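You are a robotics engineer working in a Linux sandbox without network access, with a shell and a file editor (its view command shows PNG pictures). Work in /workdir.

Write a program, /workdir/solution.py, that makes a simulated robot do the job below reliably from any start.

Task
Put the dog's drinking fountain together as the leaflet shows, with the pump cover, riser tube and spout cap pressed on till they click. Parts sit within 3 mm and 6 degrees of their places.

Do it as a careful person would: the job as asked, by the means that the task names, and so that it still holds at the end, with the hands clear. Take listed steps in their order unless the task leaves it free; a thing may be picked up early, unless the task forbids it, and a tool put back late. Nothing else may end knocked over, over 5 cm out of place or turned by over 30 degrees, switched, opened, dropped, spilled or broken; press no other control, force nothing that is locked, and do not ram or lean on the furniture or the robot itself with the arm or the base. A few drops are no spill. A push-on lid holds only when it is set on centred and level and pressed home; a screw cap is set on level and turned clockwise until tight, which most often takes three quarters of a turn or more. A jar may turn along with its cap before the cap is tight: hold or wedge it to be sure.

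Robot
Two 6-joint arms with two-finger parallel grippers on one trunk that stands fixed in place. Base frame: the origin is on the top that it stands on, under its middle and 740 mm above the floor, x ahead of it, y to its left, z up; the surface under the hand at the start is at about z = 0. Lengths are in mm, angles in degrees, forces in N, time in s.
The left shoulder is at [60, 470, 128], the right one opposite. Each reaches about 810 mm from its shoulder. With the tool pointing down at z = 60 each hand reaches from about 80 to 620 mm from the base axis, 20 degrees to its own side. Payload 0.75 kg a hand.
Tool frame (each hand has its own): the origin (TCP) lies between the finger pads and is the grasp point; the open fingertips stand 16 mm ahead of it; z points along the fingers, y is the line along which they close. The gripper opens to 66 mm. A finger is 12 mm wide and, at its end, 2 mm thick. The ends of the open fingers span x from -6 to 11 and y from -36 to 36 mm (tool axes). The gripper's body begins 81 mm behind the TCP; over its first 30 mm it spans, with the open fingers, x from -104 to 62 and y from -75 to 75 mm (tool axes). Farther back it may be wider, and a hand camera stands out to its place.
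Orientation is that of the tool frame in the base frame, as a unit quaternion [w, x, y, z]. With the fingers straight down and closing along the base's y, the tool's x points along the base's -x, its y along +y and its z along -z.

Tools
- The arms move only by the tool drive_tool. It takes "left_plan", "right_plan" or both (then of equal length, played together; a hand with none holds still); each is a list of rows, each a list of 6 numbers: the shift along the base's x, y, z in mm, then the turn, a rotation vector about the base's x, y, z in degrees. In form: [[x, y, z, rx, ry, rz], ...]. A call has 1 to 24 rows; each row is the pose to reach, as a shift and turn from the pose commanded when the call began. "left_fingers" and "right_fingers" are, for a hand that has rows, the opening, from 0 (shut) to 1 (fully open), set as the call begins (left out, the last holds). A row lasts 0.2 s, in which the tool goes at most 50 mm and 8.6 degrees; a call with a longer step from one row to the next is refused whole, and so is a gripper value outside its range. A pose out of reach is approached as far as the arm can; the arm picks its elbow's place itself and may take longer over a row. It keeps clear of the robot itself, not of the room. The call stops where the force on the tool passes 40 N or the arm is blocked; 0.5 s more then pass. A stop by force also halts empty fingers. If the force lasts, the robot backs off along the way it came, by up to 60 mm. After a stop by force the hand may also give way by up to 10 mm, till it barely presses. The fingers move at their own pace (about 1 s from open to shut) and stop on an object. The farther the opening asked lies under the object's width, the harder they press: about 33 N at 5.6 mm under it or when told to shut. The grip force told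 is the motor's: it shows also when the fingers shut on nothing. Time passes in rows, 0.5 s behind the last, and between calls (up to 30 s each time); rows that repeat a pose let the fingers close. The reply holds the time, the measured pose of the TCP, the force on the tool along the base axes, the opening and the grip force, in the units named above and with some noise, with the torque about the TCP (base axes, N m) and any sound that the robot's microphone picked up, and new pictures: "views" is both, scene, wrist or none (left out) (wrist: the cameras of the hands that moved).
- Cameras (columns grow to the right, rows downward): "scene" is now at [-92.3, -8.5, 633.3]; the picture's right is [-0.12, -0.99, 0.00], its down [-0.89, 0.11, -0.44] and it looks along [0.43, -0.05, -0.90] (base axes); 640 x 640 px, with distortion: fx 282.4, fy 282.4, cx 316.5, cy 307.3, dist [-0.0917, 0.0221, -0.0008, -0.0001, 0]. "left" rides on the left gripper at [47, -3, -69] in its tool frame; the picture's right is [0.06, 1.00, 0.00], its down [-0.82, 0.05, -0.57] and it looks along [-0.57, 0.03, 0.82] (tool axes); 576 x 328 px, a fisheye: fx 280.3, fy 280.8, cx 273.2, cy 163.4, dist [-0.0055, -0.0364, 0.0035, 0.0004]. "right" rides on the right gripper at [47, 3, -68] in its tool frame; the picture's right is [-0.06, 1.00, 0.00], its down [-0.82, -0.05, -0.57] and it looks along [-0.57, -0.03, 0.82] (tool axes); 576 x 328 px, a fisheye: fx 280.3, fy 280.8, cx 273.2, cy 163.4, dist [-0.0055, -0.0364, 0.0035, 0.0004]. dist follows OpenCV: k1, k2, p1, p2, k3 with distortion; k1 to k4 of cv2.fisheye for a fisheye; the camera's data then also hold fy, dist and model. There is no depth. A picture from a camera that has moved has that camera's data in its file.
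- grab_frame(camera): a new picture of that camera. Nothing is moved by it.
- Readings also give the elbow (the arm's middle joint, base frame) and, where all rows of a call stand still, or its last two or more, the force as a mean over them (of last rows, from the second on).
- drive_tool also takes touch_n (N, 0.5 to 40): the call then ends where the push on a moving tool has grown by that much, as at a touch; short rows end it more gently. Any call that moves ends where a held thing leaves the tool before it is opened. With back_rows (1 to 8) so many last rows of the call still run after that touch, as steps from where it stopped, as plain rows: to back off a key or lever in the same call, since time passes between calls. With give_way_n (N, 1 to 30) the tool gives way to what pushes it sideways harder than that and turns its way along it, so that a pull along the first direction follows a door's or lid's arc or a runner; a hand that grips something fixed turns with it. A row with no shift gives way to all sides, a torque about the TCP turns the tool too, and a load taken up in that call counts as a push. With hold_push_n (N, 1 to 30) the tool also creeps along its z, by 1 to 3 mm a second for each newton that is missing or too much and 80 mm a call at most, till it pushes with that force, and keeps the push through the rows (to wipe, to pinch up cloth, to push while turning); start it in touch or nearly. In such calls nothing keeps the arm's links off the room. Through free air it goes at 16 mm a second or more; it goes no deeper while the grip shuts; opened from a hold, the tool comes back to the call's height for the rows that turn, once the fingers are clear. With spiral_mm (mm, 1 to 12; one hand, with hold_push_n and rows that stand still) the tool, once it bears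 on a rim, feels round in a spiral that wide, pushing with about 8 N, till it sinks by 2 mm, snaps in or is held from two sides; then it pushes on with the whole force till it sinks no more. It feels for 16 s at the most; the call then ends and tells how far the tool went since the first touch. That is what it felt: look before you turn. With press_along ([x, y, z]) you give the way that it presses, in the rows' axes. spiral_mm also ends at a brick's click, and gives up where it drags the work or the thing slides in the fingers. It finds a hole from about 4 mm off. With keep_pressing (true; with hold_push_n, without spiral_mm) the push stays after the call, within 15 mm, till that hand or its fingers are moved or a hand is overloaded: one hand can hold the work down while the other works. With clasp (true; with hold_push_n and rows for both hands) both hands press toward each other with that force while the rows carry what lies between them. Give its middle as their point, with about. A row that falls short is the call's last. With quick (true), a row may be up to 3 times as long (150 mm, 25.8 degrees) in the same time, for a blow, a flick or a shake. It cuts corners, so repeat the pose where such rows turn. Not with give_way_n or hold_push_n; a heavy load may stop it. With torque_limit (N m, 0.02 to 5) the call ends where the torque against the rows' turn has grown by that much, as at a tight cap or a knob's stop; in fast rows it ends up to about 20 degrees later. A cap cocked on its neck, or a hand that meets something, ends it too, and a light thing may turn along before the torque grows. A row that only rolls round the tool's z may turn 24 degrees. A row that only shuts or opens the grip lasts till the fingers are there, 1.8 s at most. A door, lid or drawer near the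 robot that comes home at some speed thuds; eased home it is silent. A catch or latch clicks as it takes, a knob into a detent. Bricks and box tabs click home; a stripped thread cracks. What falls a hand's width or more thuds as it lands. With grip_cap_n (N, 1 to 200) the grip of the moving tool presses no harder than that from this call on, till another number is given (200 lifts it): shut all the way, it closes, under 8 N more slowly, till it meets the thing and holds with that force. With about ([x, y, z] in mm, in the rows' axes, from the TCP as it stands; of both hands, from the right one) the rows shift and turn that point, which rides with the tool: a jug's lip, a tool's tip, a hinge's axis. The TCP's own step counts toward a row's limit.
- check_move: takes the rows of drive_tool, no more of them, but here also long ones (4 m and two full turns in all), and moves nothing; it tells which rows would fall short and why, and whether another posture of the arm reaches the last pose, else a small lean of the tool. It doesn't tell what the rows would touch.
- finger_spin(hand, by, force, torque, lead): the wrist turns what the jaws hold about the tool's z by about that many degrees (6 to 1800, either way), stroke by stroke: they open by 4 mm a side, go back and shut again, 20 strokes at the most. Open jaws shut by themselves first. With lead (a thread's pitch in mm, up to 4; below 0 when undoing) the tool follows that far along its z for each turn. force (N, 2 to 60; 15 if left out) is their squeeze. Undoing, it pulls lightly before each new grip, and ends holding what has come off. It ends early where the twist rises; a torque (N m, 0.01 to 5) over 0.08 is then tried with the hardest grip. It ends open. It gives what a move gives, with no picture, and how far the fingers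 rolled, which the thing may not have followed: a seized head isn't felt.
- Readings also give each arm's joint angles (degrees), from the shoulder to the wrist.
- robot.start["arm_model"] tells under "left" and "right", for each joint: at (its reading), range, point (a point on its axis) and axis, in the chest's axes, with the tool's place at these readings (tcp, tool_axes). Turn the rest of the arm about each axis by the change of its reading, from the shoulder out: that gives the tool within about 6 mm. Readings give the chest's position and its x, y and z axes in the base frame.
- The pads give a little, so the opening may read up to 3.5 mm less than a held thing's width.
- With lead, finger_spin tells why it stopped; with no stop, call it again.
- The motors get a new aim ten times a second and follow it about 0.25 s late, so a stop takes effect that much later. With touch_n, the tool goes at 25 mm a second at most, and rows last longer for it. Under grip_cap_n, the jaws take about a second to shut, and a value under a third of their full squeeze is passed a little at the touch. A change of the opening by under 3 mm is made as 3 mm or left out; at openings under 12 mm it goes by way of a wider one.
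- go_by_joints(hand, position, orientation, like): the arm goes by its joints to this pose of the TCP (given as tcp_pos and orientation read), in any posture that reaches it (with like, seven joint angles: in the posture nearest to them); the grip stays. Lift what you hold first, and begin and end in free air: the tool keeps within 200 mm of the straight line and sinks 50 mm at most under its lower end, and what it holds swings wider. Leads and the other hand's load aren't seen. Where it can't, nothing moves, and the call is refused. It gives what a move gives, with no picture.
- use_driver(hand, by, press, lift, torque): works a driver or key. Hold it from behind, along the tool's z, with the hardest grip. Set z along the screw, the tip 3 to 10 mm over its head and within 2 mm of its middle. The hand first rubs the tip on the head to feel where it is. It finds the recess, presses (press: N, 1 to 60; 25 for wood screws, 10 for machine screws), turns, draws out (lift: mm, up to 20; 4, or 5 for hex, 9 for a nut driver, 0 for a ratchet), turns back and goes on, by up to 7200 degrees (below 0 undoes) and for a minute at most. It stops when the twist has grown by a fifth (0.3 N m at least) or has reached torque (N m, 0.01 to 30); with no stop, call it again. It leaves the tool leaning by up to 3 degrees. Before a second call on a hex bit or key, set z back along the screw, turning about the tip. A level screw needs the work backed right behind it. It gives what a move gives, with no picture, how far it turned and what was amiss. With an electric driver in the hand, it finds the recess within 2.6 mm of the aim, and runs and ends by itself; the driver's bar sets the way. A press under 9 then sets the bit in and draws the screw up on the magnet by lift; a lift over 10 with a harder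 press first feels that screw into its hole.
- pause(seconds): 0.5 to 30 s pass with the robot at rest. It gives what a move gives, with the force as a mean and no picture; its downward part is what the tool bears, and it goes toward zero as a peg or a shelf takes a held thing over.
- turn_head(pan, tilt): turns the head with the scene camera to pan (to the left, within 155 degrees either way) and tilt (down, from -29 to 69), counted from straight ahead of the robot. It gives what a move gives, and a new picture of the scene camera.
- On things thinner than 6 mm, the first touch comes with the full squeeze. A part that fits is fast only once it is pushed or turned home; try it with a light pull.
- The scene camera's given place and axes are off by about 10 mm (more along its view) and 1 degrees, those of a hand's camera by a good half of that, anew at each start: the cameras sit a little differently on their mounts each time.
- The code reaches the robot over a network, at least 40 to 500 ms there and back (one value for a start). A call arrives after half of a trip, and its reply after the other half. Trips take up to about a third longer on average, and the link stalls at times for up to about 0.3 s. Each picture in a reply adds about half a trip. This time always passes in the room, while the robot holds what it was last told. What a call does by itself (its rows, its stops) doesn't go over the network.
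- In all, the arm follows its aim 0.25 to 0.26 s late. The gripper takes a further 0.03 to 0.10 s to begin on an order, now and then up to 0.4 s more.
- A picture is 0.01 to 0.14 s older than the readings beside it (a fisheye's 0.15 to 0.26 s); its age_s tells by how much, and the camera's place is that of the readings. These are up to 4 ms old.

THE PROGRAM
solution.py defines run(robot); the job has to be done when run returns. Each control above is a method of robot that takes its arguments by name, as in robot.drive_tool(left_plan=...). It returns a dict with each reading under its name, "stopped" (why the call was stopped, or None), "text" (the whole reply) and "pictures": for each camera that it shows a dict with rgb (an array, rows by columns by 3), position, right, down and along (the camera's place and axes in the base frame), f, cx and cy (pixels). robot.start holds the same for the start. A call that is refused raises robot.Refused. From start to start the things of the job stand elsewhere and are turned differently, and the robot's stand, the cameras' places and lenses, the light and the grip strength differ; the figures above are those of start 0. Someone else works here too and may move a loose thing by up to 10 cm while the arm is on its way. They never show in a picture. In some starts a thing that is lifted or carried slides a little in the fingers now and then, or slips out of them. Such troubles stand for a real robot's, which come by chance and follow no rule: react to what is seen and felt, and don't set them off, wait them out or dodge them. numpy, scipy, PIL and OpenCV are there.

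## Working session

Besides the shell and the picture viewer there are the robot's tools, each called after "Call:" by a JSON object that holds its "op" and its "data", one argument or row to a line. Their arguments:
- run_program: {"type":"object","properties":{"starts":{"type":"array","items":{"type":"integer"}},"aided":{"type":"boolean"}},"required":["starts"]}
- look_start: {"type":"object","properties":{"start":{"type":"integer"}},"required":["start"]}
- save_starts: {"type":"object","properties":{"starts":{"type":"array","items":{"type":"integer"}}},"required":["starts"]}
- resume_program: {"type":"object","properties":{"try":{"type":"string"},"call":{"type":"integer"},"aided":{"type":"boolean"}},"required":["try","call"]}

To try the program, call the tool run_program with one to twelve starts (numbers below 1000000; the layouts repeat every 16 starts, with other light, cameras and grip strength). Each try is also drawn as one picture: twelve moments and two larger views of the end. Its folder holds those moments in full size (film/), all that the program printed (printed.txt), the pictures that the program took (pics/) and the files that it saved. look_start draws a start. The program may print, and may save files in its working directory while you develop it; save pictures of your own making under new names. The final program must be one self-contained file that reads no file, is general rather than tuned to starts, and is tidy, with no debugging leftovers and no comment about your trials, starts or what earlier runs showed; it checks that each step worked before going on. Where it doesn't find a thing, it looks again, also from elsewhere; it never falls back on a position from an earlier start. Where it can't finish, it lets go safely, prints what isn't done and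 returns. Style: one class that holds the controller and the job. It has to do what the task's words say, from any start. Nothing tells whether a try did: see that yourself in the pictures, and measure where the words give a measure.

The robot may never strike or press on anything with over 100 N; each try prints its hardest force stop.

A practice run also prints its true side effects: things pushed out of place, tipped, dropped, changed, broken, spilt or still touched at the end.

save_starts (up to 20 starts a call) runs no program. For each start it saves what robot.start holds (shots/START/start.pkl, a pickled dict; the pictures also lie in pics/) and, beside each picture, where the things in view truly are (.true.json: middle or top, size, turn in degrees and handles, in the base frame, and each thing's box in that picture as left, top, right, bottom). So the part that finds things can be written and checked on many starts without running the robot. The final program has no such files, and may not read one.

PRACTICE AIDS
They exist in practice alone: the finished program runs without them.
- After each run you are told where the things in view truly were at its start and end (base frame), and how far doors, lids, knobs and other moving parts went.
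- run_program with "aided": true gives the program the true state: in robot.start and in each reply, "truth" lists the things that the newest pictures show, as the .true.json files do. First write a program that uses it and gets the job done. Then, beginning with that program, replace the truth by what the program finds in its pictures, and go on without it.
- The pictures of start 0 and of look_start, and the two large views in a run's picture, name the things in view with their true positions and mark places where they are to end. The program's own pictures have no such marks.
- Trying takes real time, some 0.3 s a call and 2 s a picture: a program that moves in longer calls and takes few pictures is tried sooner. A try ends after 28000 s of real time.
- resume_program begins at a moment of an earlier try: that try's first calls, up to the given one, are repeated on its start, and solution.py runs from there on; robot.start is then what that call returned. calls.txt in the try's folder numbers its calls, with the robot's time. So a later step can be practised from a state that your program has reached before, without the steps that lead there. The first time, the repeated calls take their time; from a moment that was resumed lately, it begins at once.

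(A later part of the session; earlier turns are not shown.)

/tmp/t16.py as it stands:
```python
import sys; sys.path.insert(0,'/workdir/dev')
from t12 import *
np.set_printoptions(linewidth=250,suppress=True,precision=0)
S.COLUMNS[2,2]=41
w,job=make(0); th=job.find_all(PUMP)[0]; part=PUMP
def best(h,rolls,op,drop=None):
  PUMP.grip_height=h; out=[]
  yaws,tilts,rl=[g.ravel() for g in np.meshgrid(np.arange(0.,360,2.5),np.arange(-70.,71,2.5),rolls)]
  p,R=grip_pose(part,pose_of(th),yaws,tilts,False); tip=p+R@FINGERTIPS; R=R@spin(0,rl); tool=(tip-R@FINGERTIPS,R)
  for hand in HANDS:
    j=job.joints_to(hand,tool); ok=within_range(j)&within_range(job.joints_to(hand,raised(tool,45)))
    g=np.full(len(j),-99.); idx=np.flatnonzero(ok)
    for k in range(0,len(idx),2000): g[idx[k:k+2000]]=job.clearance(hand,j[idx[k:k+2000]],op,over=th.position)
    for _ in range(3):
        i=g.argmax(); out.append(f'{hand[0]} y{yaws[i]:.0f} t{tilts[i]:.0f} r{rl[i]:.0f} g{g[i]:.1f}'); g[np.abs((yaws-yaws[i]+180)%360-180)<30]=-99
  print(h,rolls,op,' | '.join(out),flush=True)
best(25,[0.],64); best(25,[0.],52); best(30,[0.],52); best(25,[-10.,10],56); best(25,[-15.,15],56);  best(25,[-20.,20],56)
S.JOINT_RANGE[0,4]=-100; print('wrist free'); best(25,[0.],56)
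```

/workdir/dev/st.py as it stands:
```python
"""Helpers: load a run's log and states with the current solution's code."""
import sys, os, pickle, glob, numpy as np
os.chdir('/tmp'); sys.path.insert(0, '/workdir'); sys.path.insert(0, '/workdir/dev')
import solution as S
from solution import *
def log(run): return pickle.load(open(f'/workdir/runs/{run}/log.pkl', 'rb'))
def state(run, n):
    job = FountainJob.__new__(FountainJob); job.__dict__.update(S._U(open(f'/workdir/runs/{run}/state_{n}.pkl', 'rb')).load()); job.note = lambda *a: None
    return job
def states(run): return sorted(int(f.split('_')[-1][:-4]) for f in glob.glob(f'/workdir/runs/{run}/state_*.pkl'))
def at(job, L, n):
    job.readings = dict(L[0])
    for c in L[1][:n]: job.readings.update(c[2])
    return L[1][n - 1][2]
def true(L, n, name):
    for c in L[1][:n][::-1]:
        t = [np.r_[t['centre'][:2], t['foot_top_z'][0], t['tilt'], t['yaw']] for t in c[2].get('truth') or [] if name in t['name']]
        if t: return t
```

```bash
cd /workdir && cat src/d_map.py
```

```text
# ------------------------------------------------------------------------------ the job

CELL = 4.0
TABLE = np.stack(np.meshgrid(np.arange(-120, 780, CELL), np.arange(-720, 720, CELL), indexing="ij"), -1)
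# Where the right hand looks at the table from: x, y, z, yaw, tilt.  The left hand mirrors it.
SURVEY = [(300, -300, 230, 60, 10), (430, -270, 230, 90, 0), (330, -240, 200, 100, -10),
          (140, -250, 220, 80, 0), (200, -300, 230, -10, 0), (260, -420, 230, 10, 0)]
PARKING = (250, -470, 220, 0, 0)
YAWS, TILTS = np.arange(0.0, 360, 5), np.arange(-55.0, 56, 5)
# The line from a hand's camera that passes just under its fingertips.
SIGHT = unit(np.array([-0.33, 0.0, 1.0]))
SAFE_GAP, RELAY_COST, ATTEMPTS = 22.0, 4.0, 20
# The merit from which a part that was looked for is taken as found.
SURE = 8.0


def lift_off(part):
    """How far above its grip the open hand is clear of a part and has a good view of it."""
    return max(part.height - part.grip_height + 18, 40)


def entry_height(step):
    """How far above its seat a part is clear of the fountain."""
    return max(BASIN.height - step.seat, step.depth) + 14


def carry(picks, puts, further=0.0):
    """The cheapest pair of stances with the same hand and the same grip."""
    plans = [SimpleNamespace(cost=pick.cost + puts[grip].cost + further, pick=pick, put=puts[grip])
             for grip, pick in picks.items() if grip in puts]
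    return min(plans, key=lambda plan: plan.cost, default=SimpleNamespace(cost=np.inf))


def station(hand, x, y, z, yaw, tilt):
    side = 1 if hand == "right" else -1
    return np.array([x, side * y, z], float), facing(side * yaw, tilt)


def given_pose(picture):
    left, _, right = np.linalg.svd(np.c_[picture["right"], picture["down"], picture["along"]])
    return np.array(picture["position"], float), left @ right


def new_thing(part, pose):
    """A part at rest.  While it stands upright, every sighting refines its place."""
    return SimpleNamespace(part=part, position=pose[0], rotation=pose[1], expected=pose[0], seated=False,
                           spread=np.array([40, 40, 2.0 if pose[0][2] else 0.05]))


def pose_of(thing):
    return thing.position, thing.rotation


def extent(thing):
    """The column that a thing takes up: x, y, radius, top."""
    part, axis = thing.part, thing.rotation[:, 2]
    half, slant = part.height / 2, np.hypot(axis[0], axis[1])
    x, y, z = thing.position + half * axis
    return x, y, np.hypot(part.radius, slant * half), z + abs(axis[2]) * half + slant * part.radius


def levelled(part, pose, like, eye):
    """A pose slid along the line of sight, to bring the part's waist nearly as high as in another pose.

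    The flatter that line and the sharper the part's outline, the more its measured distance counts.
    """
    waist, wanted = [place + part.waist * axes[:, 2] - eye for place, axes in (pose, like)]
    ray, sharpness = unit(waist), 0.1 / (0.1 + part.rough)
    return pose[0] + ray * (wanted[2] - waist[2]) * ray[2] / (ray[2] ** 2 + sharpness ** 2), pose[1]


def reversed_pose(part, pose):
    """A part's pose with its two ends swapped."""
    return compose(pose, (part.height * UP, spin(1, 180)))


def level_shifts(reach, step):
    """A grid of shifts along the table."""
    steps = np.arange(-(reach // step), reach // step + 1) * step
    shifts = np.stack(np.meshgrid(steps, steps, [0.0]), -1).reshape(-1, 3)
    return shifts[aside(shifts) <= reach]


def aside(offset):
    """The length of an offset's level part."""
    return np.hypot(offset[..., 0], offset[..., 1])


class Mishap(Exception):
    """Something did not go as planned."""


class FountainJob:
    """The controller and the job."""

    def __init__(self, robot):
        self.robot, self.troubles = robot, (Mishap, robot.Refused, ValueError)
        self.reply, self.readings = robot.start, dict(robot.start)
        self.errors = {camera: np.zeros(20) for camera in HANDS + ("scene",)}
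        self.mount = {hand: relative(self.read_pose(hand), given_pose(robot.start["pictures"][hand]))
                      for hand in HANDS}
        self.command = {hand: self.joints(hand) for hand in HANDS}
        self.load, self.parked = dict.fromkeys(HANDS), dict.fromkeys(HANDS, False)
        self.things, self.sightings, self.leaflet = [], [], None
        self.pocket, self.lost, self.blocked = np.array([POCKET_OFFSET, 0, 0]), None, []
        self.clicks, self.done, self.random = 0, 0, np.random.default_rng(0)
        self.recent, self.missed, self.misfits = [], [], []

    # ---- readings and pictures

    def take(self, reply):
        """Keep a reply's readings, and count the push fits that snap home or pop off."""
        self.reply = reply
        self.readings.update(reply)
        heard = str(reply.get("heard"))
        self.clicks = max(self.clicks + heard.count("snap") + heard.count("click") - heard.count("pop"), 0)
        return reply

    def read_pose(self, hand):
        w, x, y, z = self.readings[hand + "_orientation"]
        return (np.array(self.readings[hand + "_tcp_pos"], float),
                Rotation.from_quat([x, y, z, w]).as_matrix())

    def joints(self, hand):
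        return joints_for(hand, self.read_pose(hand))

    def tool(self, hand):
        return true_tool_pose(hand, self.joints(hand), self.errors[hand])

    def opening(self, hand):
        return self.readings[hand + "_opening"]

    def push(self, hand):
        return self.readings[hand + "_force"][2]

    def shot(self, camera, reply):
        """A reply's picture with all that is needed to place and search it."""
        lens = reply["pictures"][camera]
        shot = SimpleNamespace(camera=camera, lens=lens, rgb=lens["rgb"], tone=tone_of(lens["rgb"]))
        if camera == "scene":
            position, rotation = given_pose(lens)
            shot.state, shot.opening = np.r_[position, rotation.ravel()], None
        else:
            shot.state, shot.opening = self.joints(camera), self.opening(camera)
        return self.mask(shot)

    def mask(self, shot):
        shot.open = open_view(shot.lens, shot.rgb.shape, self.mount.get(shot.camera), shot.opening)
        shot.colours = colours_of(shot.rgb, shot.open)
        shot.filled = tone_of(fill_vanes(shot.rgb, shot.colours["red"] * shot.open))
        return shot

    def camera_poses(self, camera, states, errors):
        if camera == "scene":
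            given = states[..., :3], states[..., 3:].reshape(states.shape[:-1] + (3, 3))
            return compose(given, (errors[14:17], turn(errors[17:])))
        return compose(true_tool_pose(camera, states, errors), self.mount[camera])

    def eye(self, shot):
        return self.camera_poses(shot.camera, shot.state, self.errors[shot.camera])

    # ---- the map of the table

    def calibrate(self):
        """Fit the errors of arms and cameras, and the places of the things, to all sightings."""
        things = list({id(seen.thing): seen.thing for seen in self.sightings}.values())
        column = {id(thing): 60 + 3 * i for i, thing in enumerate(things)}
        spread = np.concatenate([ARM_SPREAD, ARM_SPREAD, HEAD_SPREAD] + [t.spread for t in things])
        for tolerance in (400, 100, 12, 12, 12):
            now = np.concatenate(list(self.errors.values()) + [t.position - t.expected for t in things])
            normal, push = np.diag(spread ** -2), -now / spread ** 2
            for i, camera in enumerate(self.errors):
                group = [seen for seen in self.sightings if seen.camera == camera]
                for seen, miss, slopes in zip(group, *self.misses(camera, group)):
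                    first = column[id(seen.thing)]
                    index = np.r_[20 * i:20 * i + 20, first:first + 3]
                    weighted = slopes.T / (1 + miss @ miss / tolerance)
                    normal[np.ix_(index, index)] += weighted @ slopes
                    push[index] -= weighted @ miss
            change = np.linalg.solve(normal, push)
            for camera, step in zip(self.errors, change[:60].reshape(3, 20)):
                self.errors[camera] = self.errors[camera] + step
            for thing, step in zip(things, change[60:].reshape(-1, 3)):
                thing.position = thing.position + step

    def misses(self, camera, group):
        """How far one camera's sightings lie from the map, in their spreads, and the slopes."""
        if not group:
            return [], []
        states, places, positions, rotations, roots, offsets = map(np.array, zip(
            *[(s.state, s.thing.position, *s.fit.pose, s.fit.root, s.fit.offset) for s in group]))

        def miss(change):
            eyes, axes = self.camera_poses(camera, states, self.errors[camera] + change[:20])
            poses = np.einsum("nji,nj->ni", axes, places + change[20:] - eyes), axes.swapaxes(1, 2)
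            return np.einsum("nij,nj->ni", roots, pose_change((positions, rotations), poses) - offsets)

        now = miss(np.zeros(23))
        return now, np.stack([(miss(1e-3 * step) - now) * 1e3 for step in np.eye(23)], -1)

    def screens(self, shot, ignoring=None):
        """The things that may hide others in a picture, posed in its camera's frame."""
        eye = self.eye(shot)
        poses = [(t.part, relative(eye, pose_of(t))) for t in self.things if t is not ignoring]
        load = self.load.get(shot.camera)
        if load is not None and load is not ignoring:
            poses.append((load.part, relative(self.mount[shot.camera], load.pose)))
        return poses

    def evidence(self, shots, part):
        """For each cell of the table, how much the pictures look as if the part stood there."""
        radius, bottom, top = part.core
        span = int((radius + 22) / CELL)
        distance = CELL * np.hypot(*np.mgrid[-span:span + 1, -span:span + 1])
        kernels = [distance <= radius, (distance > radius + 10) & (distance <= radius + 22)]
        kernels = [(kernel / kernel.sum()).astype(np.float32) for kernel in kernels]
        coloured, visible = np.zeros((2,) + TABLE.shape[:2], np.float32)
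        for shot in shots:
            position, rotation = self.eye(shot)
            for height in (bottom, top):
                cells = np.dstack([TABLE, np.full(TABLE.shape[:2], height)])
                pixels = project(shot.lens, ((cells - position) @ rotation).astype(np.float32))
                weight = sample(shot.open, pixels) * self.unscreened(position, cells, part)
                coloured += weight * (sample(shot.colours[part.colour], pixels) > 127)
                visible += weight
        core, ring = [cv2.filter2D(coloured, -1, kernel) / (cv2.filter2D(visible, -1, kernel) + 0.3)
                      for kernel in kernels]
        return (core - ring) * self.standing_room(TABLE, 0.6 * part.radius)

    def unscreened(self, eye, points, part):
        """Which points are not hidden behind the basin or the leaflet."""
        rays, clear = eye - points, np.ones(points.shape[:-1], bool)
        for basin in self.find_all(BASIN) if part is not BASIN else []:
            offset = basin.position[:2] - points[..., :2]
            share = np.clip((offset * rays[..., :2]).sum(-1) / ((rays[..., :2] ** 2).sum(-1) + 1e-6),
                            0, (BASIN.height - points[..., 2]) / rays[..., 2])
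            clear &= np.linalg.norm(offset - share[..., None] * rays[..., :2], axis=-1) > BASIN.radius
        if self.leaflet is not None:
            for share in np.linspace(0.0, 0.7, 8):
                clear &= self.leaflet_distance(points + share * rays) > 0
        return clear

    def leaflet_distance(self, points):
        x, y, z = np.moveaxis((points - self.leaflet[0]) @ self.leaflet[1], -1, 0)
        slope = np.radians(LEAFLET_LEAN)
        return np.maximum.reduce([z * np.sin(slope) - x * np.cos(slope), x - LEAFLET_DEPTH,
                                  np.abs(y) - LEAFLET_WIDTH / 2, z - LEAFLET_HEIGHT])

    def ground(self, places):
        """The height of what a part would rest on at these places: the table, or a wide part."""
        return np.max([(aside(places - thing.position) < thing.part.radius - 6)
                       * (thing.position[2] + FLOORS[thing.part.name])
                       for thing in self.things if thing.part.wide], 0)

    def standing_room(self, places, room):
        """Which places (x, y) are on the table and have this much room from all that is known."""
        free = (np.abs(places[..., 0] - 340) < 370) & (np.abs(places[..., 1]) < 620)
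        for x, y, radius, _ in [*COLUMNS, *map(extent, self.things)]:
            free &= np.hypot(places[..., 0] - x, places[..., 1] - y) > radius + room
        if self.leaflet is not None:
            free &= self.leaflet_distance(np.insert(places, 2, 0, axis=-1)) > room
        return free

    def candidates(self, shots, part, count):
        """The likeliest places of a part on the table, with their evidence."""
        evidence, found = self.evidence(shots, part), []
        while len(found) < count and evidence.max() > 0.1:
            place = TABLE[np.unravel_index(evidence.argmax(), evidence.shape)]
            found.append((np.r_[place, 0.0], evidence.max()))
            evidence[np.linalg.norm(TABLE - place, axis=2) < part.radius + 20] = 0
        return found

    def shows(self, shot, thing):
        """Whether a picture should show enough of a thing to measure it."""
        pose = relative(self.eye(shot), pose_of(thing))
        points, _, share = visible_outline(shot, thing.part, pose, self.screens(shot, thing))
        return share > 0.3 or (thing.part.wide and len(points) > 70 and aside(pose[0]) < 150)

    def sight(self, shot, thing, reach=5.0, doubt=0.7, least_colour=0.15):
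        """Measure a thing in a picture, within reach of its place and doubt of its axis."""
        if not self.shows(shot, thing):
            return None
        eye, screens = self.eye(shot), self.screens(shot, thing)
        spread = np.diag([reach ** 2] * 3 + [doubt ** 2] * 2)
        spread[:3, :3] -= np.outer(eye[1][2], eye[1][2]) * max(reach ** 2 - (3 * doubt) ** 2, 0)
        for part in (BASIN, RIM) if thing.part is BASIN else (thing.part,):
            fit = fit_outline(shot, part, relative(eye, pose_of(thing)), screens, reach,
                              np.linalg.inv(spread), rough=doubt > 2)
            if not fit or fit.support < 0.48 - 0.12 * part.rough:
                continue
            # Other parts hide the colour of a wide one, and so does the basin's shade.
            if part.wide or fit.colour >= least_colour or fit.support > 0.72:
                pose = compose(eye, fit.pose)
                return SimpleNamespace(camera=shot.camera, state=shot.state, thing=thing, fit=fit,
                                       pose=pose, level=levelled(part, pose, pose_of(thing), eye[0]))
        return None

    def find_all(self, part):
        return [thing for thing in self.things if thing.part is part]

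    def in_basin(self, places):
        return aside(places - self.find_all(BASIN)[0].position) < BASIN.radius - 6

    def fountain(self):
        """The basin and what is in it."""
        return [thing for thing in self.things
                if thing.part is BASIN or (self.in_basin(thing.position) and thing.position[2] > 1)]

    def wide_parts(self):
        """The parts that tell where the fountain is, from the bottom up."""
        return self.find_all(BASIN) + [thing for thing in self.things if thing.seated and thing.part.wide]

    def forget(self, thing):
        self.things = [other for other in self.things if other is not thing]

    def move(self, thing, position):
        """Note that a thing has moved sideways; the fountain moves as a whole."""
        shift = (position - thing.position) * [1, 1, 0]
        for thing in self.fountain() if thing.seated or thing.part is BASIN else [thing]:
            before = SimpleNamespace(**vars(thing))
            for seen in self.sightings:
                seen.thing = before if seen.thing is thing else seen.thing
            thing.position, thing.expected = thing.position + shift, thing.expected + shift

    def observe(self, shot, thing):
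        """Measure a thing in a new picture and refine the map by it.  Tell whether it is there."""
        tipped = lean(pose_of(thing)) > 1
        seen = self.sight(shot, thing, 5.0, 4.0 if tipped else 0.7)
        self.note("observe", thing, seen, shot)
        if seen and tipped:
            thing.position, thing.rotation = seen.level
        elif seen:
            if aside(seen.level[0] - thing.position) > (5 if thing.seated else 3):
                self.move(thing, seen.level[0])
            self.sightings.append(seen)
            self.calibrate()
        return seen is not None

    def discover(self, shots, part):
        """Put the best supported place of an upright part on the map, if there is one."""
        best = 0.0, None, []
        for place, evidence in self.candidates(shots, part, 4):
            thing = new_thing(part, upright(place))
            seen = [s for s in (self.sight(shot, thing, 12.0) for shot in shots) if s]
            if seen:
                thing.position = np.median([s.pose[0] for s in seen], 0) * [1, 1, 0]
                seen = [s for s in seen if np.linalg.norm(s.pose[0] - thing.position) < 6]
                merit = evidence * sum(s.fit.support - 0.35 for s in seen)
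                best = max(best, (merit, thing, seen), key=lambda entry: entry[0])
        if best[1] is not None:
            self.things.append(best[1])
            self.sightings += best[2]

    def likely_rests(self, shots, part, place, reach):
        """For each way to rest, the part's likeliest pose near a place; the best first."""
        places = place + level_shifts(reach, 2.0)
        places = places[self.leaflet_distance(places) > part.radius]
        for other in self.things:
            if other.part is part or (other.seated and not other.part.wide and len(self.wide_parts()) == 1):
                places = places[aside(places - other.position) > other.part.radius + 5]
            elif other.part.wide and not part.wide:
                # A hub or a socket looks much like a small part.
                places = places[aside(places - other.position) > 20]
        places[:, 2] = self.ground(places)
        eyes, middle, found = [self.eye(shot) for shot in shots], np.median(places, 0), []
        for pitch, heading in part.rests[:1] if part.wide else part.rests:
            pose, merit = resting(part, middle, pitch, heading), 0
            for shot, eye in zip(shots, eyes):
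                shifts, seen = (places - middle) @ eye[1], relative(eye, pose)
                core = project(shot.lens, core_points(part, seen) + shifts[:, None])
                merit = merit + (outline_merit(shot, part, seen, [], shifts, 2.0)
                                 + sample(shot.colours[part.colour], core).mean(1) / 128)
            found.append((merit.max(), (pose[0] + places[merit.argmax()] - middle, pose[1])))
        return [pose for _, pose in sorted(found, key=lambda entry: -entry[0])]

    def identify(self, shots, part, poses):
        """The part in that one of these poses which all pictures bear out best, with its merit."""
        found = []
        for pose in poses:
            thing, level = new_thing(part, pose), lean(pose) % 180 < 1
            seen = [self.sight(shot, thing, 5.0, 1.0 if level else 6.0) for shot in shots]
            if (not all(seen) or np.linalg.norm(seen[0].level[0] - seen[-1].level[0]) > 8
                    or (part.wide and max(s.fit.colour for s in seen) < 0.25)):
                continue
            merit = sum((s.fit.support - 0.35) * (0.5 + s.fit.colour) * s.fit.length ** 0.5 for s in seen)
            self.note("guess", merit, pose, seen)
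            if level:
                pose = np.r_[np.mean([s.level[0][:2] for s in seen], 0), pose[0][2]], pose[1]
            else:
                pose = changed(pose, np.mean([pose_change(pose, s.level) for s in seen], 0))
            found.append(thing := new_thing(part, pose))
            misled = sum(aside(np.subtract(extent(thing), other)) < 12 for other in self.missed)
            thing.merit = merit * (1.1 if lean(pose) < 1 else 1) / 2 ** misled
        return max(found, key=lambda thing: thing.merit, default=None)

    def find_pocket(self, shot):
        """Find a free pocket of the tray by the holes in its floor.  Tell whether there is one."""
        tray, eye, yaws = self.find_all(TRAY)[0], self.eye(shot), np.arange(0, 360, 0.25)
        holes = POCKET_HOLES + [POCKET_OFFSET, 0, POCKET_FLOOR]
        ring = np.array([(0, 0, 0), (3.8, 0, 0), (-3.8, 0, 0), (0, 3.8, 0), (0, -3.8, 0)])
        points = tray.position + (holes + ring[:, None])[:, None] @ spin(2, yaws).swapaxes(1, 2)
        pixels = project(shot.lens, (points - eye[0]) @ eye[1])
        values, shown = sample(shot.tone[..., 1].copy(), pixels), sample(shot.open, pixels).min(0)
        merit = (np.clip(values[1:].min(0) - values[0], 0, 20) * shown).sum(1)
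        self.note("pocket", yaws[merit.argmax()], merit.max(), np.roll(merit, 720)[merit.argmax()], np.median(merit))
        if merit.max() < 60:
            return False
        self.pocket = spin(2, yaws[merit.argmax()])[:, 0] * POCKET_OFFSET
        for other in self.find_all(FILTER):
            if other.seated:
                other.position = tray.position - self.pocket + POCKET_FLOOR * UP
        return True

    def find_leaflet(self, shots):
        """Place the leaflet by its pale margin: roughly in the last picture, finely in all."""
        slope = np.array([np.tan(np.radians(LEAFLET_LEAN)), 0, 1])
        inside = [(0, y, 0) + 5 * slope for y in np.linspace(-200, 200, 21)]
        outside = [(-7, y, 0) for y in np.linspace(-200, 200, 21)]
        for side in (-1, 1):
            for height in np.linspace(10, 130, 8):
                inside.append((0, side * (LEAFLET_WIDTH / 2 - 5), 0) + height * slope)
                outside.append((0, side * (LEAFLET_WIDTH / 2 + 7), 0) + height * slope)
        middle = np.array([540.0, 0, 0])
        for group, reach, step in ((shots[-1:], (160, 400), 4), (shots, (20, 20), 2)):
            shifts = np.meshgrid(*[np.arange(-r, r + 1, step) for r in reach], [0])
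            places, best = middle + np.stack(shifts, -1).reshape(-1, 1, 3), -np.inf
            for yaw in np.arange(-12, 13, step / 2):
                merit, points = 0, places + np.vstack([inside, outside]) @ spin(2, yaw).T
                for shot in group:
                    position, rotation = self.eye(shot)
                    pixels = project(shot.lens, (points - position) @ rotation)
                    pale, dark = np.split(sample(shot.tone[..., 2].copy(), pixels), 2, 1)
                    shown = np.multiply(*np.split(sample(shot.open, pixels), 2, 1))
                    merit = merit + (np.clip(pale - dark, -30, 60) * shown).sum(1)
                if merit.max() > best:
                    best, middle = merit.max(), places[merit.argmax(), 0]
                    self.leaflet = middle, spin(2, yaw)

    def build_map(self, shots):
        """Calibrate on the big parts, each picture searched by itself; then find the rest."""
        self.things, self.leaflet = [], None
        for hand in HANDS:
            own = [shot for shot in shots if shot.camera == hand]
            self.mount[hand] = fit_mount(own[0].lens, np.mean([shot.tone for shot in own], 0),
                                         self.mount[hand], own[-1].opening)
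            for shot in own:
                self.mask(shot)
        for part in (BASIN, TRAY, LID):
            for place, _ in self.candidates(shots, part, 1):
                self.things.append(new_thing(part, upright(place)))
        for reach, doubt in ((45.0, 4.0), (20.0, 2.1), (6.0, 1.0)):
            seen = (self.sight(shot, thing, reach, doubt) for shot in shots for thing in self.things)
            self.sightings = [s for s in seen if s]
            self.calibrate()
        self.find_leaflet(shots)
        for part in (CAP, IMPELLER, FOAM, FILTER, FILTER, RISER, COVER, PUMP):
            self.discover(shots, part)
        self.calibrate()
```

```bash
cd /workdir && head -80 runs/021_start2002/mylog.txt | cut -c1-330; ls runs/021_start2002
```

```text
[29] state 29 pump
[29] plan pump right tilts 0.0 0.0 yaws 80 50 roll 0.0 cost 0.0 
[34] observe pump UNSEEN
[34] MISHAP the pump is not where it was
[50] inspect [151.7  -8.5   0. ] pump NONE true [ 81.1 -45.9   0.    0. ] []
[56] route gap -160.73 corners 3 [array([249.2, 470.1, 216.4]), array([151.6, -79.2, 140. ]), array([ 98.4, -51.4, 140. ])]
[56] MISHAP the left hand has no clear way
[73] inspect [151.7  -8.5   0. ] pump NONE true [ 81.1 -46.    0.    0. ] []
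[87] inspect [ 80. -48.   0.] pump mid [ 79.4 -46.7  22. ] lean 0.0 head 0.0 true [ 81.1 -46.    0.    0. ] [((13.6), 0, 0), ((8.4), 141, 90), ((8.1), 141, 75)]
[87] plan pump left tilts -20.0 -20.0 yaws 325 280 roll 0.0 cost 4.43 relay [152.   0.   0.] lean 0
[92] route gap -150.65 corners 3 [array([248.7, 471.5, 216.7]), array([136.5, -81.4, 109.1]), array([ 85. , -50.6, 109.1])]
[92] MISHAP the left hand has no clear way
[99] plan pump left tilts -20.0 -20.0 yaws 325 280 roll 0.0 cost 4.43 relay [152.   0.   0.] lean 0
[102] route gap -150.03 corners 3 [array([249.2, 469.8, 221.4]), array([136.5, -81.4, 109.1]), array([ 85. , -50.6, 109.1])]
[102] MISHAP the left hand has no clear way
[109] plan pump left tilts -20.0 -20.0 yaws 325 280 roll 0.0 cost 4.43 relay [152.   0.   0.] lean 0
[112] route gap -149.21 corners 3 [array([250.9, 469.4, 218.5]), array([136.5, -81.4, 109.1]), array([ 85. , -50.6, 109.1])]
[112] MISHAP the left hand has no clear way
[119] plan pump left tilts -20.0 -20.0 yaws 325 280 roll 0.0 cost 4.43 relay [152.   0.   0.] lean 0
[122] route gap -149.73 corners 3 [array([249.8, 469.6, 222.1]), array([136.5, -81.4, 106.5]), array([ 85. , -50.6, 106.5])]
[122] MISHAP the left hand has no clear way
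[129] plan pump left tilts -20.0 -20.0 yaws 325 280 roll 0.0 cost 4.43 relay [152.   0.   0.] lean 0
[132] route gap -145.82 corners 3 [array([250.3, 470.2, 218.6]), array([136.5, -81.4, 106.5]), array([ 85. , -50.6, 106.5])]
[132] MISHAP the left hand has no clear way
[139] plan pump left tilts -20.0 -20.0 yaws 325 280 roll 0.0 cost 4.43 relay [152.   0.   0.] lean 0
[142] route gap -146.59 corners 3 [array([250. , 470.5, 221.5]), array([136.5, -81.4, 106.5]), array([ 85. , -50.6, 106.5])]
[142] MISHAP the left hand has no clear way
[149] plan pump left tilts -20.0 -20.0 yaws 325 280 roll 0.0 cost 4.43 relay [152.   0.   0.] lean 0
[152] route gap -149.02 corners 3 [array([250.5, 470.4, 217.6]), array([136.5, -81.4, 106.5]), array([ 85. , -50.6, 106.5])]
[152] MISHAP the left hand has no clear way
[159] plan pump left tilts -20.0 -20.0 yaws 325 280 roll 0.0 cost 4.43 relay [152.   0.   0.] lean 0
[162] route gap -148.25 corners 3 [array([249.3, 469.7, 220.5]), array([136.5, -81.4, 106.5]), array([ 85. , -50.6, 106.5])]
[162] MISHAP the left hand has no clear way
[169] plan pump left tilts -20.0 -20.0 yaws 325 280 roll 0.0 cost 4.43 relay [152.   0.   0.] lean 0
[172] route gap -149.49 corners 3 [array([250.7, 469.5, 217.2]), array([136.5, -81.4, 106.5]), array([ 85. , -50.6, 106.5])]
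[172] MISHAP the left hand has no clear way
[179] plan pump left tilts -20.0 -20.0 yaws 325 280 roll 0.0 cost 4.43 relay [152.   0.   0.] lean 0
[182] route gap -150.39 corners 3 [array([248.7, 470.7, 219.4]), array([136.5, -81.4, 106.5]), array([ 85. , -50.6, 106.5])]
[182] MISHAP the left hand has no clear way
[189] plan pump left tilts -20.0 -20.0 yaws 325 280 roll 0.0 cost 4.43 relay [152.   0.   0.] lean 0
[192] route gap -150.83 corners 3 [array([250.1, 470.1, 217.9]), array([136.5, -81.4, 106.5]), array([ 85. , -50.6, 106.5])]
[192] MISHAP the left hand has no clear way
[199] plan pump left tilts -20.0 -20.0 yaws 325 280 roll 0.0 cost 4.43 relay [152.   0.   0.] lean 0
[202] route gap -151.35 corners 3 [array([248.8, 469.6, 220.5]), array([136.5, -81.4, 106.5]), array([ 85. , -50.6, 106.5])]
[202] MISHAP the left hand has no clear way
[209] plan pump left tilts -20.0 -20.0 yaws 325 280 roll 0.0 cost 4.43 relay [152.   0.   0.] lean 0
[212] route gap -151.35 corners 3 [array([250.2, 469.1, 217.8]), array([136.5, -81.4, 106.5]), array([ 85. , -50.6, 106.5])]
[212] MISHAP the left hand has no clear way
[220] plan pump left tilts -20.0 -20.0 yaws 325 280 roll 0.0 cost 4.43 relay [152.   0.   0.] lean 0
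[224] route gap -150.91 corners 3 [array([248.5, 470.5, 220.4]), array([136.5, -81.4, 106.5]), array([ 85. , -50.6, 106.5])]
[224] MISHAP the left hand has no clear way
[231] plan pump left tilts -20.0 -20.0 yaws 325 280 roll 0.0 cost 4.43 relay [152.   0.   0.] lean 0
[234] route gap -151.5 corners 3 [array([250.1, 470.5, 217.7]), array([136.5, -81.4, 106.5]), array([ 85. , -50.6, 106.5])]
[234] MISHAP the left hand has no clear way
[241] plan pump left tilts -20.0 -20.0 yaws 325 280 roll 0.0 cost 4.43 relay [152.   0.   0.] lean 0
[244] route gap -151.47 corners 3 [array([249.1, 470.2, 221. ]), array([136.5, -81.4, 106.5]), array([ 85. , -50.6, 106.5])]
[244] MISHAP the left hand has no clear way
[251] plan pump left tilts -20.0 -20.0 yaws 325 280 roll 0.0 cost 4.43 relay [152.   0.   0.] lean 0
[254] route gap -151.69 corners 3 [array([248.8, 469.7, 217.2]), array([136.5, -81.4, 106.5]), array([ 85. , -50.6, 106.5])]
[254] MISHAP the left hand has no clear way
[261] plan pump left tilts -20.0 -20.0 yaws 325 280 roll 0.0 cost 4.43 relay [152.   0.   0.] lean 0
[264] route gap -151.35 corners 3 [array([248.7, 470. , 218.8]), array([136.5, -81.4, 106.5]), array([ 85. , -50.6, 106.5])]
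[264] MISHAP the left hand has no clear way
[266] cpu 71.74 time 614.1
calls.txt
film
film.png
log.pkl
mylog.txt
pics
printed.txt
solution.py
state_29.pkl
steps.pkl
wall.pkl
```

```bash
cd /workdir && cat src/b_kin.py
```

```text
# ------------------------------------------------------------------- poses and the arms

HANDS = ("left", "right")
SHOULDER = {"left": np.array([60.0, 470.0, 128.0]), "right": np.array([60.0, -470.0, 128.0])}
UPPER_ARM, FOREARM, HAND, ELBOW_KINK = 305.9, 300.0, 200.0, 11.3
JOINT_RANGE = np.array([(-160, -98, 34, -100, 12, -166), (160, 66, 170, 100, 122, 166)])
# Friction lets each joint trail its command by about PLAY; STIFFNESS is in N m a degree.
PLAY = np.array([0.15, 1.0, 0.75, 0.1, 0.3, 0.1])
STIFFNESS = np.array([0.75, 3.4, 3.3, 0.18, 0.65, 0.18])
UP, FINGERTIPS = np.array([0.0, 0.0, 1.0]), np.array([2.5, 0.0, 13.0])
# Corners of a shut finger in the tool frame: the near edge's root and tip, the tip's
# inner corners, the far edge's root; then further points of its bulk.
FINGER = np.array([(16.8, 22.1, -30), (7.2, 3.1, 16), (7.2, -0.14, 16), (-2.15, -0.14, 16),
                   (-19.1, 4.6, -30), (-36, 6, -70), (20, 36, -42), (22, 46, -58)])
# Spread of an arm's errors: joint zeros, sag under gravity, base shift and lean, tool offset.
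ARM_SPREAD = np.array([2.5] * 6 + [1.0] * 3 + [8.0] * 3 + [0.5] * 2 + [1.5] * 3 + [0.5] * 3)
HEAD_SPREAD = np.array([1e-3] * 14 + [10.0, 10.0, 20.0] + [1.2] * 3)


def turn(vector):
    """The matrix of a rotation vector."""
    return Rotation.from_rotvec(vector, degrees=True).as_matrix()


def turn_between(start, end):
    """The rotation vector that takes one orientation to another."""
    return Rotation.from_matrix(end @ start.T).as_rotvec(degrees=True)


def spin(axis, angles):
    """Rotation matrices about the x (0), y (1) or z (2) axis."""
    angles = np.radians(angles)
    i, j = (axis + 1) % 3, (axis + 2) % 3
    out = np.zeros(np.shape(angles) + (3, 3))
    out[..., axis, axis] = 1
    out[..., i, i] = out[..., j, j] = np.cos(angles)
    out[..., j, i] = np.sin(angles)
    out[..., i, j] = -np.sin(angles)
    return out


def unit(vectors):
    return vectors / (np.linalg.norm(vectors, axis=-1, keepdims=True) + 1e-12)


def compose(outer, inner):
    return outer[0] + outer[1] @ inner[0], outer[1] @ inner[1]


def relative(frame, pose):
    return frame[1].T @ (pose[0] - frame[0]), frame[1].T @ pose[1]


def upright(position):
    return np.array(position, float), np.eye(3)


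def raised(pose, height):
    return pose[0] + height * UP, pose[1]


def angle_between(first, second):
    return np.degrees(np.arccos(np.clip((unit(first) * unit(second)).sum(-1), -1, 1)))


def lean(pose):
    """The angle between a pose's z axis and the vertical."""
    return angle_between(pose[1][:, 2], UP)


def facing(yaw, tilt):
    """Fingers down, the camera looking towards yaw, the fingertips leaning that way by tilt."""
    return spin(2, yaw) @ spin(1, np.negative(tilt)) @ np.diag([-1.0, 1.0, -1.0])


def heading_of(vector):
    return np.degrees(np.arctan2(vector[1], vector[0]))


def joints_for(hand, pose):
    """The joint angles (..., 6) that give tool poses, with the arm stretched if too far."""
    position, rotation = pose
    x, y, z = np.moveaxis(position - HAND * rotation[..., 2] - SHOULDER[hand], -1, 0)
    cosine = (x * x + y * y + z * z - UPPER_ARM ** 2 - FOREARM ** 2) / (2 * UPPER_ARM * FOREARM)
    bend = np.arccos(np.clip(cosine, -1, 1))
    rise = (np.arctan2(z, np.hypot(x, y))
            + np.arctan2(FOREARM * np.sin(bend), UPPER_ARM + FOREARM * np.cos(bend)))
    waist, bend, rise = np.degrees([np.arctan2(y, x), bend, rise])
    rest = (spin(2, waist) @ spin(1, bend - rise)).swapaxes(-1, -2) @ (rotation[..., ::-1] * [1, 1, -1])
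    wrist = np.degrees([np.arctan2(rest[..., 1, 0], -rest[..., 2, 0]),
                        np.arccos(np.clip(rest[..., 0, 0], -1, 1)),
                        np.arctan2(rest[..., 0, 1], rest[..., 0, 2])])
    return np.stack([waist, 90 - rise - ELBOW_KINK, bend + ELBOW_KINK, *wrist], -1)


def within_range(joints):
    return ((joints > JOINT_RANGE[0]) & (joints < JOINT_RANGE[1])).all(-1)


def tool_pose(hand, joints):
    """The tool poses that joint angles (..., 6) give."""
    frame = spin(2, joints[..., 0]) @ spin(1, joints[..., 1] + ELBOW_KINK - 90)
    position = SHOULDER[hand] + UPPER_ARM * frame[..., 0]
    frame = frame @ spin(1, joints[..., 2] - ELBOW_KINK)
    position = position + FOREARM * frame[..., 0]
    frame = frame @ spin(0, joints[..., 3]) @ spin(1, joints[..., 4]) @ spin(0, joints[..., 5])
    return position + HAND * frame[..., 0], frame[..., ::-1] * [-1, 1, 1]


def true_tool_pose(hand, joints, errors):
    """Where the fingers truly are at these joint readings, given the arm's errors."""
    upper = joints[..., 1] + ELBOW_KINK - 90
    fore = joints[..., 1] + joints[..., 2] - 90
    upper, fore, tool = np.cos(np.radians([upper, fore, fore + joints[..., 4]]))
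    joints = joints + errors[:6]
    joints[..., 1] += errors[6] * (0.6 * upper + 0.35 * fore + 0.08 * tool)
    joints[..., 2] += errors[7] * (0.8 * fore + 0.2 * tool)
    joints[..., 4] += errors[8] * tool
    position, rotation = tool_pose(hand, joints)
    foot, stand = SHOULDER[hand] * [1, 1, 0], spin(0, errors[12]) @ spin(1, errors[13])
    pose = (position - foot) @ stand.T + foot + errors[9:12], stand @ rotation
    return compose(pose, (errors[14:17], turn(errors[17:])))


def body_points():
    """Points on the side of the gripper's body that faces the table, in the tool frame."""
    points = [(x, y, -81) for x in (-30, -14, 2, 18) for y in np.linspace(-75, 75, 9)]
    points += [(x, y, z) for x in (-30, 18) for y in (-75, 75) for z in (-98, -115)]
    section = [(-104, -130), (-104, -92), (-85, -89), (-66, -86), (-48, -83),
               (35, -70), (45, -60), (62, -60), (62, -76), (62, -93), (62, -110)]
    points += [(x, y, z) for x, z in section for y in (-26, 0, 26)]
    points += [(45 * np.cos(a), 45 * np.sin(a), z) for a in np.arange(8) * np.pi / 4
               for z in (-160, -225)]
    return np.array(points, float)


def finger_points(opening):
    """Points along the outer edges of both fingers and on their carriages, in the tool frame."""
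    edges = (FINGER[1], FINGER[0]), (FINGER[3] + [0, 3, 0], FINGER[4] + [0, 12, 0])
    points = [tip + np.outer(np.linspace(0, 1.5, 7), root - tip) for tip, root in edges]
    points = np.vstack(points + [(-22, 38, -72), (0, 40, -72)]) + [0, opening / 2, 0]
    return np.vstack([points, points * [1, -1, 1]])


def resting(part, place, pitch, heading):
    """The pose of a part that rests with its waist above a place, tipped by pitch towards heading."""
    rotation = spin(2, heading) @ spin(1, pitch)
    lowest = (part.profile @ [-abs(rotation[2, 0]), rotation[2, 2]]).min()
    return place - part.waist * rotation[:, 2] * [1, 1, 0] - lowest * UP, rotation


def grip_pose(part, pose, yaw, tilt, turning=False, roll=0.0):
    """The tool poses that hold a part with this pose, by its waist if it is to be turned over."""
    rotation, slant = facing(yaw, tilt) @ spin(0, roll), np.radians(tilt)
    height = part.grip_height + 3 * np.cos(slant) + 4.7 * np.abs(np.sin(slant))
    height = np.where(turning, part.waist, height)
    return pose[0] + np.multiply.outer(height, pose[1][:, 2]) - rotation @ FINGERTIPS, rotation
```

```bash
cd /workdir && ls dev; echo; cat dev/t16.py; echo ----; cat /tmp/t17.py; echo ----; cat /tmp/t20.py; echo ----; cat dev/ed.py; cat /tmp/jobs.txt | head -40
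```

```text
an1.py
an2.py
an3.py
an4.py
an5.py
an6.py
base.py
build.sh
cmdlog.py
crop.py
e1.py
e2.py
e3.py
e4.py
e5.py
e6.py
ed.py
fake.py
final_A.py
fitfing.py
fitlid.py
fitprof.py
held.py
kin.py
lab.py
loads.py
mont.py
moves.py
play.py
prof0.py
refine.py
replay.py
sh.py
sheet.py
show.py
src_A
st.py
t1.py
t11.py
t12.py
t13.py
t14.py
t15.py
t16.py
t2.py
t3.py
t4.py
t5.py
t6.py
t7.py
t8.py
t9.py
vis.py
world.py
x_drops.py

"""Replay inspections of real runs."""
import sys,time; sys.path.insert(0,'/workdir/dev')
from st import *
CASES=[('016_start52',IMPELLER,'impeller',[(126,131),(136,141),(193,198),(206,211)]),
       ('016_start50',COVER,'pump cover',[(349,354),(359,364),(464,469),(477,482)]),
       ('016_start51',RISER,'riser',[(487,492),(497,502),(607,612)]),
       ('016_start50',PUMP,'fountain pump',[(57,62)])]
def setup(run,part,L,pair):
    job=state(run,max(n for n in states(run) if n<=pair[0])); job.lost=None
    job.things=[t for t in job.things if t.part is not part]; shots=[]
    for n in pair:
        k=min((m for m in range(n-4,n+3) if set(L[1][m-1][2].get('pictures') or {})-{'scene'}),key=lambda m:abs(m-n))
        r=at(job,L,k); shots.append(job.shot([c for c in r['pictures']][0],r))
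    return job,shots
if __name__=='__main__':
  for run,part,name,pairs in CASES:
    L=log(run)
    for pair in pairs:
        job,shots=setup(run,part,L,pair); t=true(L,pair[1],name)[0]; b=job.find_all(BASIN)[0].position; tb=true(L,pair[1],'basin')[0]; mid=np.r_[t[:2]-tb[:2]+b[:2],0]
        t0=time.time(); poses=job.likely_rests(shots,part,b*[1,1,0]+[0,0,5.7],84); print(run,pair,'true',mid[:2],t[2:4],round(time.time()-t0,1))
        if part is RISER: poses=[upright(b+65*UP)]
        shown=0
        for i,p in enumerate(poses):
            m=p[0]+p[1][:,2]*part.height/2; near=aside(m-mid)<9
            if i<2 or (near and shown<3):
                shown+=near; th=new_thing(part,p); out=[]
                for s in shots:
                    eye=job.eye(s); spread=np.diag([25.]*3+[(1. if lean(p)%180<1 else 36.)]*2)
                    f=fit_outline(s,part,relative(eye,p),job.screens(s),5.,np.linalg.inv(spread),lean(p)%180>1); out.append(f and (round(float(f.support),2),round(float(f.colour),2),f.length))
                print('   ',i,'*' if near else ' ',m.round(),round(lean(p)),round(heading_of(p[1][:,2])),out)
----
import sys; sys.path.insert(0,'/workdir/dev')
from t16 import *
for run,part,name,pairs in CASES:
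    L=log(run)
    for pair in pairs:
        job,shots=setup(run,part,L,pair); t=true(L,pair[1],name)[0]; b=job.find_all(BASIN)[0].position; tb=true(L,pair[1],'basin')[0]; mid=np.r_[t[:2]-tb[:2]+b[:2],0]
        step=[s for s in STEPS if s.part is part][0]
        job.look_at=lambda *a,**k: shots; job.recent=[]; job.missed=[]
        th=job.inspect(step,b,84)
        print(run,pair,'true',mid[:2],t[2:4],'found',th and ((th.position+th.rotation[:,2]*part.height/2).round(),round(lean(pose_of(th))),round(th.merit,1)),flush=True)
----
import sys; sys.path.insert(0,'/workdir/dev')
from t16 import *
run='017_start76'; L=log(run)
def pics(n):
    ks=[m for m in range(n-12,n+1) if set(L[1][m-1][2].get('pictures') or {})-{'scene'}]; return ks[-2:]
for n,place,reach in [(106,[140,80,0],50),(226,[140,76,0],50),(496,[140,80,0],50),(611,[140,80,0],50),(756,[140,80,0],50),(92,[355.4,-55.4,5.7],50),(335,[355.4,-55.4,5.7],84),(367,[355.4,-55.4,5.7],84),(423,[355.4,-55.4,5.7],84),(199,[355.4,-55.4,5.7],84),(118,[656,616,0],50),(129,[80,-600,0],50)]:
    job,shots=setup(run,PUMP,L,pics(n)); job.look_at=lambda *a,**k: shots; job.recent=[]; job.missed=[]
    g=[]; job.note=lambda tag,*a: g.append((round(float(a[0]),1),round(lean(a[1])),round(heading_of(a[1][1][:,2])))) if tag=='guess' else None
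    th=job.inspect(STEPS[0],np.array(place,float),reach)
    print(n,th and ((th.position+th.rotation[:,2]*22).round(),round(lean(pose_of(th))),round(heading_of(th.rotation[:,2])),round(th.merit,1)),sorted(g)[::-1][:4],true(L,n,'fountain pump')[0],flush=True)
----
def sub(f,a,b):
    f='/workdir/src/'+f; s=open(f).read(); assert s.count(a)==1,(f,s.count(a),a); open(f,'w').write(s.replace(a,b))
def between(f,a,b,new):
    f='/workdir/src/'+f; s=open(f).read(); i=s.index(a); j=s.index(b,i+1) if b else len(s); open(f,'w').write(s[:i]+new+s[j:])
0 1
5 2
1 1 move:riser:80:90 move:lid:100 move:filter:60
2 1 basin:pump:60 basin:tray:80 basin:cap:90
4 1 slip:pump:high:90 slip:cover:lift slip:tray:high slip:filter:in
11 1 basin:impeller:12 basin:riser:7 basin:lid:30 slip:filter:high:180
14 3 slip:lid:lift slip:riser:lift slip:cap:lift slip:foam:lift
15 2 move:tray:90 move:cover:80 move:cap:100 move:foam:60
```

```bash
cd /workdir && cat dev/play.py
```

```text
"""play.py LAYOUT SEED [trouble ...]: run solution.py in the offline world.
troubles: move:part:dist[:pitch[:height]]  slip:part:phase:pitch  slide:part:mm:deg  basin:part:dist  hard:part:N"""
import sys, os, time; os.environ['OMP_NUM_THREADS'] = os.environ['OPENBLAS_NUM_THREADS'] = '1'; sys.path.insert(0, '/workdir/dev')
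tag = '_'.join(sys.argv[1:]).replace(':', '-'); d = f'/tmp/play/{tag}'; os.makedirs(d, exist_ok=True); os.chdir(d); open('mylog.txt', 'w')
from world import *
cv2.setNumThreads(1)
S = load_solution(os.environ.get('SOL', '/workdir/solution.py')); todo = [t.split(':') for t in sys.argv[3:]]; P = lambda n: getattr(S, n.upper())
def trouble(w, h):
    a = w.arm[h]; T = w.tool(h); b = w.get(S.BASIN)[0]
    for t in list(todo):
        k, part, v = t[0], P(t[1]), t[2:]; mine = [u for u in w.get(part) if not u.engaged]; held = a.held is not None and a.held.part is part
        if k == 'neck' and held and a.held.pos[2] > float(v[2]):
            todo.remove(t); a.rel = (a.rel[0] - a.rel[1][:, 2] * float(v[0]), a.rel[1]); a.op = float(v[1]); w.say(f'NECK {part.name}')
        if k == 'hard': todo.remove(t); w.get(part)[0].need = float(v[0])
        if k == 'move' and w.n > 30 and not a.held and a.op < 66.5 and mine and w.seat(mine[0])[1] is not None:
            u = min(mine, key=lambda u: S.aside(u.pos - T[0]))
            if S.aside(u.pos - T[0]) < 40 and T[0][2] < (float(v[2]) if len(v) > 2 else 130): todo.remove(t); w.shove(u, float(v[0]), int(v[1]) if len(v) > 1 else None)
        if k == 'basin' and held and a.held.pos[2] > 100: todo.remove(t); w.shove(b, float(v[0]))
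        if k == 'slide' and held and a.held.pos[2] > 90:
            todo.remove(t); pad = np.array([2.5, 0, 8]); R = S.spin(1, float(v[1])); a.rel = (pad + R @ (a.rel[0] - pad) + [0, 0, float(v[0])], R @ a.rel[1]); w.say(f'SLIDE {part.name}')
        if k == 'slip' and held:
            off = S.aside(a.held.pos - b.pos)
            if {'lift': a.held.pos[2] > 15, 'high': a.held.pos[2] > 100, 'in': off < 55 + 5 * (part is S.FILTER) and a.held.pos[2] > 100, 'seat': off < 3 and not a.held.engaged}[v[0]]:
                todo.remove(t); w.slip(h, int(v[1]) if len(v) > 1 else None, 10 * (v[0] != 'seat'))
w = World(S, int(sys.argv[1]), int(sys.argv[2]), trouble); t0 = time.time()
import io, contextlib; out = io.StringIO()
with contextlib.redirect_stdout(out):
    try: S.run(w)
    except SystemExit as e: print(e)
print(f'{tag}: calls {w.n} wall {time.time() - t0:.0f} unfitted {w.verdict()} unused {todo}'); print('  ' + ' | '.join(w.events)[:900]); print('  ' + out.getvalue().strip().replace('\n', ' | ')[-700:])
```

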